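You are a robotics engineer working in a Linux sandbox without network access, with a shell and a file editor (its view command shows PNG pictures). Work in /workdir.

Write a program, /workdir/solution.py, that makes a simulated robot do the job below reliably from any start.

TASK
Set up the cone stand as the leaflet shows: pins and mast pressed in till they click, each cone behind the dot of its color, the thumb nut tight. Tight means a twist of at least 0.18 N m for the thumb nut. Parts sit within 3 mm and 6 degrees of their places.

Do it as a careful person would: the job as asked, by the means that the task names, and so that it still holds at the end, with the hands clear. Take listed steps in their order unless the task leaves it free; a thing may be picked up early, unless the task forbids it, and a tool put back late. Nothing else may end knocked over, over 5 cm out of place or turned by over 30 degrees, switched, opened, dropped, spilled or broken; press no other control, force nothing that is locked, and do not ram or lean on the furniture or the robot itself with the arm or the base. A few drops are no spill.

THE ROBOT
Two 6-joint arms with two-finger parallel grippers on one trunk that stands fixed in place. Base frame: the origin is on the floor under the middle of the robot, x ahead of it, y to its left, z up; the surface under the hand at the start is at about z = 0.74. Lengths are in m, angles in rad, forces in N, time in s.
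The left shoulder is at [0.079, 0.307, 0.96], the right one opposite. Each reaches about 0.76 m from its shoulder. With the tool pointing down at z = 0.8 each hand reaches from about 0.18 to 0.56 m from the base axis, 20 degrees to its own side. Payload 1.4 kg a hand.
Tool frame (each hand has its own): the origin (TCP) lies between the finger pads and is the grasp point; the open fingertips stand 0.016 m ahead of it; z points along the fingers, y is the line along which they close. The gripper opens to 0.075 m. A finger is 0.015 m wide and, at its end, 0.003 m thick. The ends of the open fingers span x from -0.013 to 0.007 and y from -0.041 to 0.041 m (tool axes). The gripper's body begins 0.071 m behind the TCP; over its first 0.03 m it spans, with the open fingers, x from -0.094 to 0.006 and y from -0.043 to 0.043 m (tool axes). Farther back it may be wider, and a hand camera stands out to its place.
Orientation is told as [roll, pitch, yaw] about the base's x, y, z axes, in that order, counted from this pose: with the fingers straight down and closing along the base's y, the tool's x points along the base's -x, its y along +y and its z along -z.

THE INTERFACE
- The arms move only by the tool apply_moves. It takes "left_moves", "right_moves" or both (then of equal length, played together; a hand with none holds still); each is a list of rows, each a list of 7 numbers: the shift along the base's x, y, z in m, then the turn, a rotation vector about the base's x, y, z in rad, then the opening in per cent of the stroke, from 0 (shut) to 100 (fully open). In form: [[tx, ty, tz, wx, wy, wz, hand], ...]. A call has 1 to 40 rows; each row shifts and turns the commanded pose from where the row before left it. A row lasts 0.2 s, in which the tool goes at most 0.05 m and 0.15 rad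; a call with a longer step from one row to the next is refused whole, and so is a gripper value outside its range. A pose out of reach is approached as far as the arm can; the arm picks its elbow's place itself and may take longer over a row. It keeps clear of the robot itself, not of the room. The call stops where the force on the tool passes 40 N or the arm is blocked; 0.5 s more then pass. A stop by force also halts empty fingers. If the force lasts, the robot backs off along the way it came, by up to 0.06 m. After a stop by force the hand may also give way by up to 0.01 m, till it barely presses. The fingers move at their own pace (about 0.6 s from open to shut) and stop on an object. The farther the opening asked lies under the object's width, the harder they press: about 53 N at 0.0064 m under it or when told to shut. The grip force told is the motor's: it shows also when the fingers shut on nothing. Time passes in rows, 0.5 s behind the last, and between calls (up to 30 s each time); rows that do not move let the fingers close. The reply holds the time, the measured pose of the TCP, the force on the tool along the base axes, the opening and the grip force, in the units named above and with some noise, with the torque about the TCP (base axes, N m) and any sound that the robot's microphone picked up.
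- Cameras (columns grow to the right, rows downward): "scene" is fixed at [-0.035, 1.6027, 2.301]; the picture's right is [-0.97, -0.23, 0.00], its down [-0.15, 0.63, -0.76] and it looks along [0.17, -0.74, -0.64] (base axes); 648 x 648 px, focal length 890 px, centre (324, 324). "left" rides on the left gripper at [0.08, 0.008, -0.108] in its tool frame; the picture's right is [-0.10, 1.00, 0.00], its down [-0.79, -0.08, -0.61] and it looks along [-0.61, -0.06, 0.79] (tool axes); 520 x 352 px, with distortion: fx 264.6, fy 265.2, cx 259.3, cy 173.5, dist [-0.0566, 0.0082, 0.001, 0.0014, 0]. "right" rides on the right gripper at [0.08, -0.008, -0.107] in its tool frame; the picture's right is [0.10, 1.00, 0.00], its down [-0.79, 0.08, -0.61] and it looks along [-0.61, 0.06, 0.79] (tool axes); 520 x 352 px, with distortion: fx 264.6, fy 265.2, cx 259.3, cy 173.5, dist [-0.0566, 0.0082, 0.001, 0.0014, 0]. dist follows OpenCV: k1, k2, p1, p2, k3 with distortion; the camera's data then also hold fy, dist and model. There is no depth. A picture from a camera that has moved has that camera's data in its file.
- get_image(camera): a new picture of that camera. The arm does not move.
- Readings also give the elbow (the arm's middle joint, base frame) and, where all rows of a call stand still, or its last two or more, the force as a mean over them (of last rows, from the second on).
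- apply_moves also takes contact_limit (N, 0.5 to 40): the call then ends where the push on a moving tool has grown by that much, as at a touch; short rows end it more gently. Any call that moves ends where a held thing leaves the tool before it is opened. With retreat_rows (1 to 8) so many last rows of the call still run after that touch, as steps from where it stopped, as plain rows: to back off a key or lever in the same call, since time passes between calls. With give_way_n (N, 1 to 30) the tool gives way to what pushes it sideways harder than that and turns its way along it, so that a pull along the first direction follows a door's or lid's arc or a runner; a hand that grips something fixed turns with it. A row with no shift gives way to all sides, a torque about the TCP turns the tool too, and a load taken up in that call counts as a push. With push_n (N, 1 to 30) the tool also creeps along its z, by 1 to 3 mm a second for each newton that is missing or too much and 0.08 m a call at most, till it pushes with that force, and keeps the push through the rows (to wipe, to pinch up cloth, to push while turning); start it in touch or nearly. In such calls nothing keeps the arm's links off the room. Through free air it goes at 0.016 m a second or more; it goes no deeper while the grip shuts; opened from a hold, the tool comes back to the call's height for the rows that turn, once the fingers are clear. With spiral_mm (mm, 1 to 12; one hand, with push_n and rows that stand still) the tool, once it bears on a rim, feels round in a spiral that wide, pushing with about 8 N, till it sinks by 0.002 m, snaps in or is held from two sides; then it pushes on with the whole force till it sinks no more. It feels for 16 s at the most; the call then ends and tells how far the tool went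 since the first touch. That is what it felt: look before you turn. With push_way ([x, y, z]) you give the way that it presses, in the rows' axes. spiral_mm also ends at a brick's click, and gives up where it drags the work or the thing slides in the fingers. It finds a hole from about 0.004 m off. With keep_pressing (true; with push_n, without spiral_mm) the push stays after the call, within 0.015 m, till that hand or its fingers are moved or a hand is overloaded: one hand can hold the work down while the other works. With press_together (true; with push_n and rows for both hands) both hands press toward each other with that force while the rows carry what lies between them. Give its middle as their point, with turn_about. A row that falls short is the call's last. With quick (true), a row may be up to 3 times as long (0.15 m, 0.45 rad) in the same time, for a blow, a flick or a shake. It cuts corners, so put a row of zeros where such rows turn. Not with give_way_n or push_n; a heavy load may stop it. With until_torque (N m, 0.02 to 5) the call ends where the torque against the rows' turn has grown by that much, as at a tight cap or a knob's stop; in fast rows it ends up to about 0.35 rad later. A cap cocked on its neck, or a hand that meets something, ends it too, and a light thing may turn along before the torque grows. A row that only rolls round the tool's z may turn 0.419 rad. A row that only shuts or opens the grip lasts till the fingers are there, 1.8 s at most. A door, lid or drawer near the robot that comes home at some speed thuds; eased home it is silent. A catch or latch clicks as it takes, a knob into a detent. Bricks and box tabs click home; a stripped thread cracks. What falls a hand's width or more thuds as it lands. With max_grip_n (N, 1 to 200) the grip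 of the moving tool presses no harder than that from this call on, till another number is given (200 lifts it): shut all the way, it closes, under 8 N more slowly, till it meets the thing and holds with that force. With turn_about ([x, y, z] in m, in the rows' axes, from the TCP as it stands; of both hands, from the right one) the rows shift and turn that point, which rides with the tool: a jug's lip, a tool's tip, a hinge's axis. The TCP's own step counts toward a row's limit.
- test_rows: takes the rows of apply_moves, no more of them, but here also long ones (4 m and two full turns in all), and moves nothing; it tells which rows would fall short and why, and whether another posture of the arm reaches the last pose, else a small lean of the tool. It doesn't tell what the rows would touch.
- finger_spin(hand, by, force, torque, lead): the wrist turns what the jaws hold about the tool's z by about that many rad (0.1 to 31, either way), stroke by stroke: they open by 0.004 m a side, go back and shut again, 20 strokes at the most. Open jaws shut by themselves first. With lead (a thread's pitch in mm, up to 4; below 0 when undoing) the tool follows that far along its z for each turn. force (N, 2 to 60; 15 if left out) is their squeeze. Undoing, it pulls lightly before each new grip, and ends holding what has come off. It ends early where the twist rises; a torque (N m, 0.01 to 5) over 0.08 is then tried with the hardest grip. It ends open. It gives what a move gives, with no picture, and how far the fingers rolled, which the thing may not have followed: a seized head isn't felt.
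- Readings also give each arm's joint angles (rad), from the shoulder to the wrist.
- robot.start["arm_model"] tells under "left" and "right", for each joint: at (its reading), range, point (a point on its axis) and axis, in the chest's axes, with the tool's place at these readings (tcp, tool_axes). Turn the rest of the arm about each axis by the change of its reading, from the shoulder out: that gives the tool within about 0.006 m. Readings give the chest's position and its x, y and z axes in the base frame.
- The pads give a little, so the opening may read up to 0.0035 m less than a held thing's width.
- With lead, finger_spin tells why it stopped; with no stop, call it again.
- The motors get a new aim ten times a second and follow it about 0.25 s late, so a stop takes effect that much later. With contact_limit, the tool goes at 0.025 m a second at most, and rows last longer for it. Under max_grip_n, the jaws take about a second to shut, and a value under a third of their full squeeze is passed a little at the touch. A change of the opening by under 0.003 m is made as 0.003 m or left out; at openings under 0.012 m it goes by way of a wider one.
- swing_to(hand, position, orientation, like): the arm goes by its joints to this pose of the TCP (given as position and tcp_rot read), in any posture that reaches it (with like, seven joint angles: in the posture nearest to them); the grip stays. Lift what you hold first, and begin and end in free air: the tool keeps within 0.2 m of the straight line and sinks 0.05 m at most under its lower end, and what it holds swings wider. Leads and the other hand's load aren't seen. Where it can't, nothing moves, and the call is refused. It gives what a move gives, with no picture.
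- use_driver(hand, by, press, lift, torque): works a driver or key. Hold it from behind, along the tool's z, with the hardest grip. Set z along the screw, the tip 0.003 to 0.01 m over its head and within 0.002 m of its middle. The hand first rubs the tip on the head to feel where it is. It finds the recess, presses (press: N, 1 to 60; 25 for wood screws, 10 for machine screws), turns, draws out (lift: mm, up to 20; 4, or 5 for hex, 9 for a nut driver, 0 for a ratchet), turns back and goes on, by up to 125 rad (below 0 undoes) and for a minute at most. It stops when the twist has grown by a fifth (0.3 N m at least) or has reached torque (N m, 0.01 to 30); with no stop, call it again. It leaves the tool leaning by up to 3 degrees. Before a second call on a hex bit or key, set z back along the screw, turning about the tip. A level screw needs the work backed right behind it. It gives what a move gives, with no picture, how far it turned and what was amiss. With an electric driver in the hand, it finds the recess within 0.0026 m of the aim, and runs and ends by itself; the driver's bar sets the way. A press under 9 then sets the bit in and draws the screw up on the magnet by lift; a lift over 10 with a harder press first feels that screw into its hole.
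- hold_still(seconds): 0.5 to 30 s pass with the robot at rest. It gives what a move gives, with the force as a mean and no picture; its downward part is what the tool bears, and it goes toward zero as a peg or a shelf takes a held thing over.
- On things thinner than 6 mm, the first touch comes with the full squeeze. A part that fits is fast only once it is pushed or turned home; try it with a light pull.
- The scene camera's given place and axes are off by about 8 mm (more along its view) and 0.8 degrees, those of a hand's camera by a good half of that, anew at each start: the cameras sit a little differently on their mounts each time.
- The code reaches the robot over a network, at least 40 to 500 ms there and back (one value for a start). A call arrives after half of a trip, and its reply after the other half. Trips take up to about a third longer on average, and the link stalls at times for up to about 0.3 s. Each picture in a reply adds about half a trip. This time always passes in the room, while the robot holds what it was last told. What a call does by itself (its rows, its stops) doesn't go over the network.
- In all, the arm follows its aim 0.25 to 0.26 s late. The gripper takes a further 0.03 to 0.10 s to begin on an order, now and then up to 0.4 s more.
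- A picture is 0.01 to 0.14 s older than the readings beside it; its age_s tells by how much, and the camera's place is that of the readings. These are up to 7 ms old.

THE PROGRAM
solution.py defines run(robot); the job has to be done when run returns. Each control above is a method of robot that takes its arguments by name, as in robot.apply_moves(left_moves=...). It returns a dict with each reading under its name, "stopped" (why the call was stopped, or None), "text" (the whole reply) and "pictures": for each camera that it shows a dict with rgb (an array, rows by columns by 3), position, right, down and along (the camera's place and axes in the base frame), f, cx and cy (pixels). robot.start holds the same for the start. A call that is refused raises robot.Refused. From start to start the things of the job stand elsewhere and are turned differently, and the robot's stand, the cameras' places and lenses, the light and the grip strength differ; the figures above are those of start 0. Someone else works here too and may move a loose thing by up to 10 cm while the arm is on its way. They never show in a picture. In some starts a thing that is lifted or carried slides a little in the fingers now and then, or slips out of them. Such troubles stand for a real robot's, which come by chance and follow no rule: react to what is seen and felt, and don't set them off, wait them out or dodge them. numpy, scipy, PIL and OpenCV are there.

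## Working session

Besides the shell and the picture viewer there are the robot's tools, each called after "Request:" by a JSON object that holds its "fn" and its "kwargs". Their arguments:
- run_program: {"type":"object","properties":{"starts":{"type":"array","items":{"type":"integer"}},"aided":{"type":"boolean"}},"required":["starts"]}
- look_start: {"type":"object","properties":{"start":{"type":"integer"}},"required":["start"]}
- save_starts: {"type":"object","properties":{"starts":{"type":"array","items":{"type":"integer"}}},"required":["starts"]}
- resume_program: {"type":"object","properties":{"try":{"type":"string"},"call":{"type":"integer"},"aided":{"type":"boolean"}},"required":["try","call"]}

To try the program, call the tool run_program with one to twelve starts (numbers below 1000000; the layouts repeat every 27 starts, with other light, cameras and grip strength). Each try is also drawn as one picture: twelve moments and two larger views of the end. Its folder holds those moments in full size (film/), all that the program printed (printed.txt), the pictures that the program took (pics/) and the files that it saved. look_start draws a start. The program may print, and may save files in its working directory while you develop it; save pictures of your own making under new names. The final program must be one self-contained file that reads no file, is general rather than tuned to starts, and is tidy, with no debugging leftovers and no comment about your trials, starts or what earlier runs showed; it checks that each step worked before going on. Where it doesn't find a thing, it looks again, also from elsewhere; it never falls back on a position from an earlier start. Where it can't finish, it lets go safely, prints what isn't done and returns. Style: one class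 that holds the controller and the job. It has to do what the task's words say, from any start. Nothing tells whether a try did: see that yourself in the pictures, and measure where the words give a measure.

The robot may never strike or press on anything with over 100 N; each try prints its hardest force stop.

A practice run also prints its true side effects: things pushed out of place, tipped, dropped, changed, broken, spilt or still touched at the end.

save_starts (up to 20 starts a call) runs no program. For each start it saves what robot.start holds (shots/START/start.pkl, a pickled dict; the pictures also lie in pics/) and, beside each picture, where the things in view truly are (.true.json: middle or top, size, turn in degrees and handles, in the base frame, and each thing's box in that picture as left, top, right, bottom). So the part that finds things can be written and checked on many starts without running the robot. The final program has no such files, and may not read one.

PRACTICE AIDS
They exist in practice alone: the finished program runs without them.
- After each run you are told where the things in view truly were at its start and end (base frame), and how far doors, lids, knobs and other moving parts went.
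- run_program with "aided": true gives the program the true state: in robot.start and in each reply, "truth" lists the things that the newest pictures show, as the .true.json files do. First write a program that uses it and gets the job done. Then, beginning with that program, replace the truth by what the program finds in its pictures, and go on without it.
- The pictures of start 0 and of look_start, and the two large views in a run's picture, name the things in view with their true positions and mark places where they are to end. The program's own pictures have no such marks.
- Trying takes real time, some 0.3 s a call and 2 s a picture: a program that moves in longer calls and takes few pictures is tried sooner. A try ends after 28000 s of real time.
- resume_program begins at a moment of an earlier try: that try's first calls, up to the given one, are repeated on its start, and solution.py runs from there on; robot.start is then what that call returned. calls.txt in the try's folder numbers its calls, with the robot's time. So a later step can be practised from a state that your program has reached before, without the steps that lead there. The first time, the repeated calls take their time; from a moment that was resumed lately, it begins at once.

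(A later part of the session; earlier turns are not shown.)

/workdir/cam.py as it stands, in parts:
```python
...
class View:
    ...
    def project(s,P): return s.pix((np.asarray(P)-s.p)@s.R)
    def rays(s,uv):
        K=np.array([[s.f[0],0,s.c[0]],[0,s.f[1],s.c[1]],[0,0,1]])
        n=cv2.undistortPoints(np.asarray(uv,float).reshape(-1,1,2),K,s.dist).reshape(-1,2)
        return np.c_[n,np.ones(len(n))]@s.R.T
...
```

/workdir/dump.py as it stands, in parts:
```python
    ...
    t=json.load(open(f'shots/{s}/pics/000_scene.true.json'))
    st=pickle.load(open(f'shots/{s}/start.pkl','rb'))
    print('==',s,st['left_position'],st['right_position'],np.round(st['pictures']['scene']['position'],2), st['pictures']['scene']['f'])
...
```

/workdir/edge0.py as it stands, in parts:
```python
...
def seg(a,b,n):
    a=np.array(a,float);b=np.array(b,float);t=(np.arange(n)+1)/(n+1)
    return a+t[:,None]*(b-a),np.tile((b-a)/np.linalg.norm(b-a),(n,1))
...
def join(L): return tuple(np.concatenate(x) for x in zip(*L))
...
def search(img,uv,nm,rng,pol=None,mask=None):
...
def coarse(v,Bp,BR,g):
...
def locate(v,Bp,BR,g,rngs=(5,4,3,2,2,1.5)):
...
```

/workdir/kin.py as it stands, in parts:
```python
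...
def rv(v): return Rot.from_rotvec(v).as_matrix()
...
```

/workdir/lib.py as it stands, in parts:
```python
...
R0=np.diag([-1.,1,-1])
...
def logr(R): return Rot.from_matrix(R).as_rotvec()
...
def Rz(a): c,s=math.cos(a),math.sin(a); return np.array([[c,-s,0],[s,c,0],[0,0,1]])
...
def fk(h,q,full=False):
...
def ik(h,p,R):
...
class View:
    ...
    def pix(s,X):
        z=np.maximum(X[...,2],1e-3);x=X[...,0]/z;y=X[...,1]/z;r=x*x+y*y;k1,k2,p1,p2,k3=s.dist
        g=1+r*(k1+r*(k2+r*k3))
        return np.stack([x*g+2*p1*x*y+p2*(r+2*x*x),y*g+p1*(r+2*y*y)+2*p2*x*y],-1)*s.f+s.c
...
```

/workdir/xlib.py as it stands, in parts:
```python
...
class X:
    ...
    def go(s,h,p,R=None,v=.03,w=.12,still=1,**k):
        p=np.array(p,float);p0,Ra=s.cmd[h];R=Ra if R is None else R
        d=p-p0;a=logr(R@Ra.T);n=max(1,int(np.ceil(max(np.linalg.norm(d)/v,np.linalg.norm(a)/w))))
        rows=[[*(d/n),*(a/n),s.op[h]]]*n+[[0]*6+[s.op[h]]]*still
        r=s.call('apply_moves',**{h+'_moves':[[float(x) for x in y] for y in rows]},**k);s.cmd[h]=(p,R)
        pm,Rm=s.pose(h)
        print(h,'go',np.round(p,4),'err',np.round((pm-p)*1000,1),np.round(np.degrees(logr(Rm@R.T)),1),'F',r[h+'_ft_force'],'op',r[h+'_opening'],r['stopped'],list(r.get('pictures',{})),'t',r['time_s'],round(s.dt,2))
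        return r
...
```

```bash
cd /workdir; cat > t4.py <<'E'
from edge0 import *
import pickle
np.set_printoptions(precision=2,suppress=True,linewidth=190)
g=dict(top=.021,hx=-.016,dx=-.056,pitch=.072,hr=.004,dr=.0059,sx=.043,so=.0149,si=.0063,st=.045)
out={}
for run in('003_start4','004_start6','004_start11'):
    L=pickle.load(open(f'runs/{run}/log.pkl','rb'))
    for i,(n,r) in enumerate(L):
        if not n.startswith('get'): continue
        (h,pc),=r['pictures'].items();B=[t for t in r['truth'] if 'base' in t['name']]
        if not B or h=='scene' or 'side' in n: continue
        Bp=np.array([*B[0]['centre'][:2],.74]);BR=Rz(np.radians(B[0]['yaw']+90))
        v=View(pc);v0=View(pc);sc=coarse(v,Bp,BR,g)
        try: tgt,nm,good,w,res=locate(v,Bp,BR,g)
        except Exception: continue
        if good.sum()<165 or np.median(abs(res))>.25: continue
        q=np.delete(r[h+'_joint angles'],2);qp=np.delete(L[i-2][1][h+'_joint angles'],2)
        p=np.array(r[h+'_position']);R=Rot.from_euler('xyz',r[h+'_tcp_rot']).as_matrix()@R0
        qc=ik(h,*L[i-1][1]['cmd']) if 'cmd' in L[i-1][1] else q
        out.setdefault((run,h),[]).append(dict(q=q,qp=qp,qc=qc,p=p,R=R,cp=v.p,cR=v.R,cp0=v0.p,cR0=v0.R,n=good.sum(),tag=n,B=Bp))
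pickle.dump(out,open('cal.pkl','wb'))
for k,A in out.items():
    print(k,len(A))
E
python3 t4.py; cat > t5.py <<'E'
from lib import *
import pickle
np.set_printoptions(precision=1,suppress=True,linewidth=190)
out=pickle.load(open('cal.pkl','rb'))
def sk(a): return np.array([[0,-a[2],a[1]],[a[2],0,-a[0]],[-a[1],a[0],0]])
def grav(h,q):
    p,R,P,A=fk(h,q,True);C=[(P[1]+P[2])/2,(P[2]+P[3])/2,P[4],p+R@[-.04,0,-.09]];M=[1.3,1.0,.5,.8];first=[1,2,3,5]
    return np.array([sum(m*A[j]@np.cross(c-P[j],[0,0,-9.81]) for c,m,f in zip(C,M,first) if j<=f) for j in range(6)])
for (run,h),A in out.items():
    if len(A)<12: continue
    for name,use in(('const',''),('off','o'),('off+grav','og'),('off+grav+back','ogb'),('og+gsign','ogn'),('og+scale','ogs'),('ogsb','ogsb')):
        JJ=[];E=[];qm=np.mean([a['q'] for a in A],0)
        for a in A:
            p,R,P,X=fk(h,a['q'],True);dR=a['cR']@a['cR0'].T
            t=a['p']+a['cR0'][:,2]*.05
            E.append(np.r_[a['cp']+dR@(t-a['cp0'])-t,logr(dR)*.12])
            Jq=np.r_[np.cross(X,t-P).T,X.T*.12];Z=np.zeros((3,3))
            J=[np.block([[R,-sk(t-p)@R],[Z,R*.12]]),np.array([[1,0,0,0,0,0],[0,1,0,0,0,0],[0,0,1,0,0,0],[*np.cross([0,0,1],t-a['B']),0,0,.12]]).T]
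            S=[.01]*3+[.05]*3+[.0005,.0005,.0005,.005]
            if 'o' in use: J.append(Jq);S+=[.02]*6
            if 'g' in use: J.append(Jq*grav(h,a['q']));S+=[1e-9,.003,.003,.01,.01,.01]
            if 'b' in use: J.append(Jq*np.clip((a['qc']-a['q'])/.004,-1,1));S+=[.005]*6
            if 'n' in use: J.append(Jq*np.tanh(grav(h,a['q'])/.05));S+=[.005]*6
            if 's' in use: J.append(Jq*(a['q']-qm));S+=[.01]*6
            JJ.append(np.hstack(J))
        S=np.array(S);J=np.vstack(JJ)*S;E=np.concatenate(E)
        x=np.linalg.solve(J.T@J/.0003**2+np.eye(len(S)),J.T@E/.0003**2);r=(E-J@x).reshape(-1,6)
        print(run,h,'%-14s'%name,'rms mm %.2f deg %.2f'%(r[:,:3].std()*1e3,np.degrees(r[:,3:].std()/.12)),(x*S*1000)[:6],(x*S*1000)[10:])
E
python3 t5.py
```

```text
('003_start4', 'right') 9
('003_start4', 'left') 6
('004_start6', 'left') 22
('004_start6', 'right') 19
('004_start11', 'left') 21
('004_start11', 'right') 22
004_start6 left const          rms mm 1.60 deg 1.18 [  1.6  -1.7  -7.2   7.2 -55.6 -53.7] []
004_start6 left off            rms mm 0.89 deg 0.22 [  0.4   0.2  -2.3  -4.8 -10.9 -26. ] [ 14.7 -15.7  29.8 -73.7  -3.3   4.1]
004_start6 left off+grav       rms mm 0.71 deg 0.23 [  0.9   0.6  -0.8  -1.5 -10.9 -25. ] [ 16.3 -63.8  76.6 -70.3   0.7   3.9   0.    3.6  -7.2   6.6  37.1   0.1]
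004_start6 left off+grav+back  rms mm 0.55 deg 0.20 [  1.    1.1  -0.8  -1.  -11.4 -22.6] [ 16.1 -61.9  71.2 -68.6   0.7   3.4   0.    3.7  -7.1  12.6  40.8   0.   -2.1  -0.5  -1.5  -0.4  -0.3  -1.5]
004_start6 left og+gsign       rms mm 0.71 deg 0.22 [  0.9   0.7  -0.6  -1.3 -11.2 -24.3] [ 16.3 -59.6  76.5 -69.5   0.8   3.8   0.    3.5  -8.5   3.   31.6   0.1   0.   -3.7   4.8   1.1   1.2   0.6]
004_start6 left og+scale       rms mm 0.68 deg 0.22 [  0.9   0.5  -1.3  -0.9 -12.9 -25.1] [ 15.9 -30.9  74.3 -71.6  -0.6   3.9   0.   -0.6  -6.7  12.9   7.3   0.1  -6.3  24.5  -4.6   1.8 -25.6  -3.4]
004_start6 left ogsb           rms mm 0.53 deg 0.21 [  0.6   1.   -0.2  -0.4 -13.7 -23.5] [ 16.4 -35.8  71.2 -67.3  -0.7   3.6   0.   -0.1  -6.6  16.8   7.6   0.   -2.2  -0.6  -1.3  -0.3   0.1  -0.4   1.5  26.3  -2.3   0.4 -27.1  -1.4]
004_start6 right const          rms mm 1.35 deg 1.02 [-2.6 -0.4  4.4 16.6 42.2 -9.6] []
004_start6 right off            rms mm 0.75 deg 0.12 [-1.1  0.5  0.6  3.3  7.8 -0.5] [-17.3   5.7   5.6  36.5   1.4   0. ]
004_start6 right off+grav       rms mm 0.72 deg 0.12 [-0.9  0.5  1.3  2.8  8.6 -0.8] [-17.3   6.5 -26.2  37.7   1.8  -0.    0.    0.1   6.    7.1  -9.2  -0. ]
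004_start6 right off+grav+back  rms mm 0.46 deg 0.12 [-0.6  0.4  2.6  1.7  7.1 -2.2] [-17.5   4.9 -25.4  43.7   2.3  -0.3   0.    0.7   3.7  16.3 -12.6  -0.   -2.6  -2.2  -1.   -0.8  -1.6  -0.3]
004_start6 right og+gsign       rms mm 0.70 deg 0.13 [-1.2  0.6  1.9  2.8  6.1 -0.9] [-17.3   6.  -26.6  39.1   2.6  -0.    0.    0.1   6.1   8.7 -22.7  -0.    0.    0.4  -1.7   1.7   4.5  -0.1]
004_start6 right og+scale       rms mm 0.65 deg 0.11 [-0.   0.7 -1.   4.8  8.5 -0.5] [-18.5  30.6 -37.6  36.4   0.7   0.    0.   -1.7   7.1  -3.   -0.2   0.  -22.3   6.8   1.1  -1.1   0.6  -3.1]
004_start6 right ogsb           rms mm 0.46 deg 0.11 [-0.4  0.3  2.   2.3  6.6 -2.1] [-17.6  16.7 -35.8  47.2   2.1  -0.3   0.   -0.2   5.    3.2  -2.7   0.   -2.3  -2.4  -1.1  -1.3  -1.6  -0.6  -7.1   8.2   4.6  -1.3   2.5  -0.4]
004_start11 left const          rms mm 1.85 deg 0.94 [  4.6   8.7  -2.1 -21.6  26.4  61. ] []
004_start11 left off            rms mm 0.89 deg 0.19 [ 6.1  7.7 -7.8 -5.3 -5.7 40.8] [-10.4   1.3  15.2  30.2   9.1  -7.9]
004_start11 left off+grav       rms mm 0.87 deg 0.18 [ 6.5  7.5 -5.1 -4.8 -4.1 38.3] [-10.   14.4  20.6  39.4   9.4  -7.4   0.   -0.8  -5.9  23.  -20.2   0.1]
004_start11 left off+grav+back  rms mm 0.55 deg 0.13 [ 5.4  7.1 -6.1 -4.9 -5.5 36.9] [-12.4  16.6  11.5  40.8   9.7  -7.2   0.   -0.3  -5.2  18.5 -15.   -0.   -4.2  -2.1   0.1  -0.4  -1.5  -2.9]
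004_start11 left og+gsign       rms mm 0.83 deg 0.17 [ 6.5  7.7 -4.5 -4.3 -4.5 39.4] [ -9.9  14.6  32.3  41.3   9.7  -7.7   0.   -1.   -9.5  10.6 -29.7   0.1   0.    0.9   2.    4.2   1.9   0.6]
004_start11 left og+scale       rms mm 0.69 deg 0.18 [ 7.6  7.8 -9.7 -3.9 -4.  41.7] [-12.4  28.5 -16.2  36.4  10.7  -8.1   0.   -0.1  -1.    5.8  -1.2  -0.1 -37.2 -12.1   3.1  -0.9  -4.9 -12.1]
004_start11 left ogsb           rms mm 0.45 deg 0.15 [ 6.3  7.5 -8.3 -4.1 -5.1 39. ] [-12.9  24.4 -16.2  41.4  10.9  -7.6   0.    0.1  -1.1   4.2  -1.4  -0.1  -3.3  -1.9   0.2  -0.2  -0.8  -2.1 -22.   -4.3   4.1  -3.2  -3.   -6.2]
004_start11 right const          rms mm 0.83 deg 0.42 [ -5.2   0.    0.4  19.3  -1.9 -90.2] []
004_start11 right off            rms mm 0.66 deg 0.12 [ -5.1  -0.2  -0.9   4.6  -2.4 -73. ] [  5.1   1.1   7.5   1.4  17.3 -11.7]
004_start11 right off+grav       rms mm 0.64 deg 0.13 [ -5.   -0.1  -0.6   4.9  -1.3 -72.1] [  5.4   0.1  -9.2   1.4  17.5 -11.6   0.    0.2   3.2   8.1 -12.1   0. ]
004_start11 right off+grav+back  rms mm 0.32 deg 0.08 [ -4.9  -0.6   0.6   3.2  -3.8 -79.1] [  2.7   4.9 -19.1   9.8  16.8 -12.8   0.    0.2   2.7  11.8 -11.8  -0.   -3.1  -1.1  -0.1  -0.2  -2.   -0.3]
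004_start11 right og+gsign       rms mm 0.63 deg 0.12 [ -5.1  -0.2  -0.1   4.7  -2.6 -72.9] [  5.2   0.  -10.5   3.2  17.9 -11.7   0.    0.2   3.3   9.8 -25.4   0.    0.    0.   -0.7   0.1   3.4   0. ]
004_start11 right og+scale       rms mm 0.51 deg 0.13 [ -4.   -0.2  -3.2   6.9  -0.5 -71.5] [  3.9  10.2 -25.3  -0.6  16.8 -11.5   0.    0.7   4.4  -7.   -1.7   0.  -26.4 -10.8   2.   -3.4   3.5  -4.2]
004_start11 right ogsb           rms mm 0.28 deg 0.09 [ -4.4  -0.6  -0.8   4.3  -2.7 -77.7] [  2.5   7.3 -25.5   8.1  16.9 -12.5   0.    0.7   3.4   2.1  -1.5  -0.   -2.6  -1.1  -0.1  -0.1  -1.5  -0.8 -11.9  -5.3   1.7  -2.5   5.1  -1.2]
```

```bash
cd /workdir
python3 -c "
import pickle,cv2,numpy as np
L=pickle.load(open('runs/004_start6/log.pkl','rb'))
F=[r['pictures']['left']['rgb'] for n,r in L if 'finger' in n and 'left' in r['pictures']]
m=np.uint8(255*(F[0][110:,30:510,::-1]/255.)**.6)
m=cv2.resize(m,None,fx=4,fy=4,interpolation=cv2.INTER_CUBIC)
for u in range(40,510,20): cv2.putText(m,str(u),((u-30)*4-12,22),0,.45,(0,0,255));cv2.line(m,((u-30)*4+2,0),((u-30)*4+2,8),(0,0,255))
for u in range(120,352,20): cv2.putText(m,str(u),(12,(u-110)*4+6),0,.45,(0,0,255));cv2.line(m,(0,(u-110)*4+2),(8,(u-110)*4+2),(0,0,255))
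cv2.imwrite('v/a.jpg',m)
"
```

```text
(no output)
```

View /workdir/v/a.jpg

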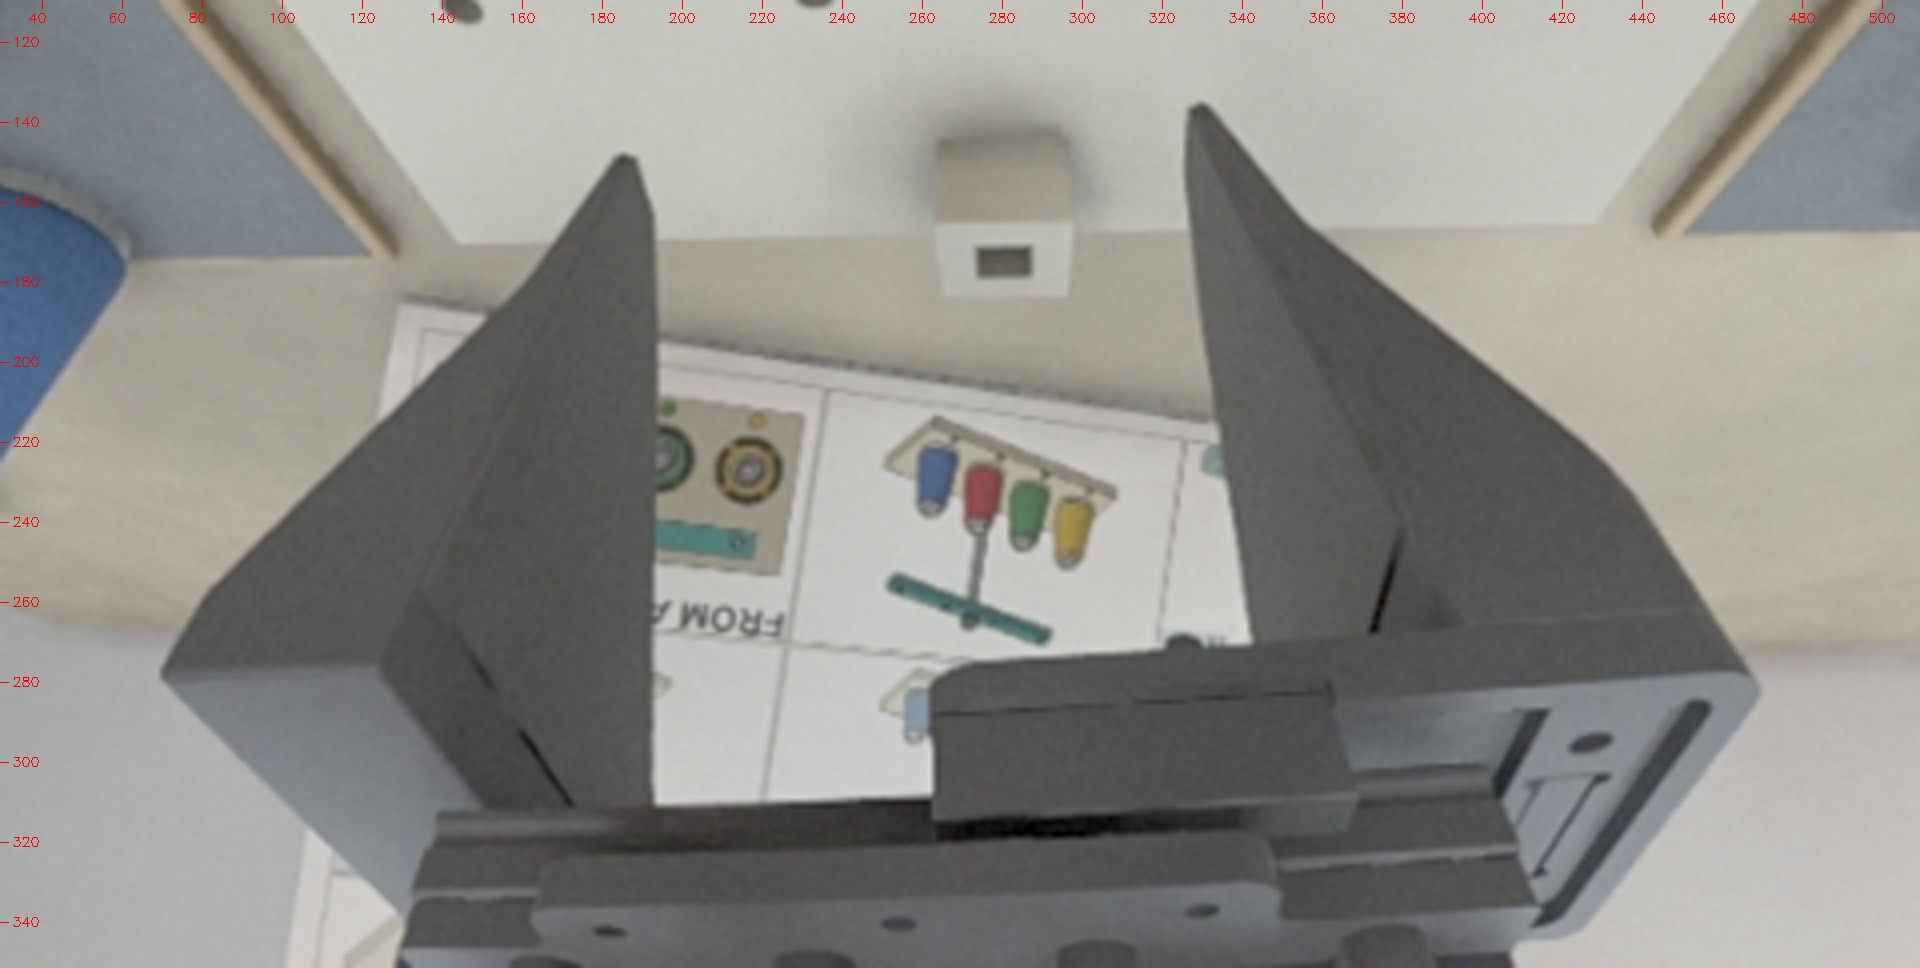

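```bash
cd /workdir; cat > t6.py <<'E'
from edge0 import *
import pickle
from scipy.optimize import least_squares
from scipy.sparse import lil_matrix
np.set_printoptions(precision=1,suppress=True,linewidth=190)
CP=np.array([.08,.00775,-.1075]);al=np.array([-.6093,-.0598,.7907]);rt=np.array([-.098,.9952,0]);al/=np.linalg.norm(al);rt-=al*(al@rt);rt/=np.linalg.norm(rt);CR=np.c_[rt,np.cross(al,rt),al]
def tv(pc,h):
    v=View(pc);M=np.diag([1,1 if h=='left' else -1,1]);v.p=M@CP;v.R=M@CR@np.diag([M[1,1],1,1]);v.M=M
    v.img=cv2.GaussianBlur(v.rgb.astype(np.float32),(0,0),.8);return v
groups=[]
for run in('004_start6','004_start11'):
    L=pickle.load(open(f'runs/{run}/log.pkl','rb'))
    for h in('left','right'):
        groups.append([(tv(r['pictures'][h],h),r[h+'_opening']) for n,r in L if 'finger' in n and h in r['pictures']][:4])
for s in range(27):
    st=pickle.load(open(f'shots/{s}/start.pkl','rb'))
    for h in('left','right'): groups.append([(tv(st['pictures'][h],h),.075)])
v=groups[0][0][0]
def on(uv,ax,c): d=v.rays([uv])[0];return v.p+d*(c-v.p[ax])/d[ax]
V=np.array([on((82,258),0,.006),on((160,181),0,.006),on((183,149),0,.005),on((188,149),1,-.0375),on((193,164),1,-.0375),on((192.5,305),1,-.0375),
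 on((342,268),1,.0375),on((326,152),1,.0375),on((326.5,137),1,.0375),on((331,135.5),0,.005),on((355,165),0,.006),on((430,224),0,.006),
 on((275,274.5),0,.006),on((340,271),0,.006)])
side=np.array([-1]*6+[1]*8);print(V*1000)
S=[(0,1,10),(1,2,6),(2,3,2),(3,4,3),(4,5,14),(6,7,14),(7,8,3),(8,9,2),(9,10,6),(10,11,10),(12,13,6)]
def model(V,op,M):
    W=V.copy();W[:,1]+=side*(op-.075)/2;P,T=join([seg(W[a],W[b],n) for a,b,n in S]);return P@M,T@M
def coarse2(v,op):
    gx,gy=[cv2.Sobel(cv2.GaussianBlur(np.log(v.img.max(2)+15),(0,0),1.2),cv2.CV_32F,*d) for d in((1,0),(0,1))];best=None
    P,T=model(V,op,v.M);uv=v.project(P);t=v.project(P+1e-4*T)-uv;t/=np.linalg.norm(t,axis=1)[:,None];nm=np.c_[t[:,1],-t[:,0]]*v.M[1,1]
    G=np.stack(np.meshgrid(*[np.arange(-.010,.0101,.001)]*3),-1).reshape(-1,3)
    U=v.project(P[None]-G[:,None]).astype(np.float32)
    sc=np.clip(cv2.remap(gx,U,None,1)*nm[:,0]+cv2.remap(gy,U,None,1)*nm[:,1],0,.8).sum(1);v.x0=G[sc.argmax()];return sc.max()
X=[]
for G in groups: coarse2(*G[0]);X.append(np.r_[G[0][0].x0,0,0,0])
X=np.array(X);V0=V.copy()
def pr(v,x,P): return v.pix((P-v.p-x[:3])@(rv(x[3:])@v.R))
for it,rng in enumerate((5,4,3,2,2)):
    Ms=[]
    for gi,G in enumerate(groups):
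        for v,op in G:
            P,T=model(V,op,v.M);uv=pr(v,X[gi],P);t=pr(v,X[gi],P+1e-4*T)-uv;t/=np.linalg.norm(t,axis=1)[:,None];nm=np.c_[t[:,1],-t[:,0]]*v.M[1,1]
            d,good,b=search(v.img,uv,nm,rng,np.ones(len(P)));good&=b>10
            if op<.07: good[-6:]=False
            Ms.append((gi,v,op,uv+d[:,None]*nm,nm*good[:,None]*(3 if gi<4 else 1)))
    def res(z):
        W=z[:42].reshape(-1,3);Y=z[42:].reshape(-1,6)
        o=[((pr(v,Y[gi],model(W,op,v.M)[0])-tgt)*nm).sum(1) for gi,v,op,tgt,nm in Ms]
        return np.concatenate(o+[(Y/([.003]*3+[.006]*3)*.3).ravel(),(W-V0).ravel()/.01*.3,np.array([W[3,1]+W[8,1],W[4,1]+W[7,1]])/.0001])
    n=sum(k for _,_,k in S);z0=np.r_[V.ravel(),X.ravel()];sp=lil_matrix((len(res(z0)),len(z0)));sp[:n*len(Ms),:42]=1;sp[-44:,:42]=1
    for i,m in enumerate(Ms): sp[i*n:(i+1)*n,42+6*m[0]:48+6*m[0]]=1
    for i in range(X.size): sp[n*len(Ms)+i,42+i]=1
    from scipy.optimize._numdiff import approx_derivative
    for k in range(3):
        r=res(z0);J=approx_derivative(res,z0,'2-point',abs_step=1e-6,sparsity=sp).toarray();w=np.ones(len(r));w[:n*len(Ms)]=1/(1+(r[:n*len(Ms)]/(rng/4))**2)
        z0=z0-np.linalg.solve(J.T@(w[:,None]*J),J.T@(w*r))
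    V=z0[:42].reshape(-1,3);X=z0[42:].reshape(-1,6);r=res(z0)[:n*len(Ms)];print(np.median(abs(r[r!=0])))
print(repr(V*1000));print(X[:4]*1000,X[4::2].mean(0)*1000,X[5::2].mean(0)*1000,X.std(0)*1000,abs(X).max(0)*1000)
print(np.array([np.median(abs(a[a!=0])) for a in r.reshape(-1,n)])*10)
E
time python3 t6.py
```

```text
[[  6.  -63.9 -52.9]
 [  6.  -46.9 -11.2]
 [  5.  -42.7  17.7]
 [  8.5 -37.5  11.5]
 [ -1.8 -37.5  12.1]
 [-45.  -37.5 -46. ]
 [-41.3  37.5 -32.6]
 [ -5.6  37.5  18.7]
 [  3.6  37.5  19.8]
 [  5.   39.6  18.6]
 [  6.   44.2 -10.7]
 [  6.   59.8 -47.4]
 [  6.    5.3 -62.6]
 [  6.   25.1 -62.8]]
0.15615541736722116
0.16534364655685002
0.13210093657788713
0.14871547356947762
0.13748315871111894
array([[  7.5, -66.3, -63.7],
       [  7. , -45. , -11.6],
       [  7. , -40.2,  15.8],
       [  6. , -37.9,  16.3],
       [ -6. , -37.4,  15. ],
       [-60.5, -39.7, -52.4],
       [-67.2,  41.2, -46.7],
       [ -6. ,  37.4,  14.3],
       [  5.6,  37.9,  16.9],
       [  6.9,  40.2,  16.1],
       [  7.2,  45. , -11.9],
       [  7.2,  62.4, -53.4],
       [  8.5,   2.8, -64.3],
       [  7.9,  27.5, -63.9]])
[[ 0.1  1.5 -0.2  0.8  0.   3.4]
 [-0.5 -0.7 -0.3 -1.1 10.3 -8.8]
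 [ 8.2  6.3 -7.1  2.7 -1.1  3.1]
 [-3.4  1.3 -0.5  0.2 -2.3 -4.8]] [ 1.1  0.6  0.  -0.7 -0.4 -2.9] [-1.1 -0.3  0.4 -0.7  0.2 -0.6] [4.1 2.7 3.8 4.8 4.8 5.1] [10.4  8.2 11.5 15.  14.6 13. ]
[3.  3.7 6.4 4.7 2.9 5.1 5.4 3.4 2.3 2.9 2.4 2.  3.3 3.  2.7 3.  1.1 0.9 1.8 1.2 0.9 1.3 1.8 1.1 0.9 1.2 1.  1.4 1.1 1.1 1.9 1.1 0.8 1.1 0.8 1.7 1.1 1.  0.9 1.  1.  1.9 1.  0.8 0.8 1.  1.
 1.  1.  1.1 0.6 1.5 1.1 1.1 0.9 0.8 1.3 0.9 1.  0.7 0.7 1.1 1.  0.9 1.  1.1 1.3 1.4 1.  0.8]
real	0m17.342s
user	0m17.869s
sys	0m1.588s
```

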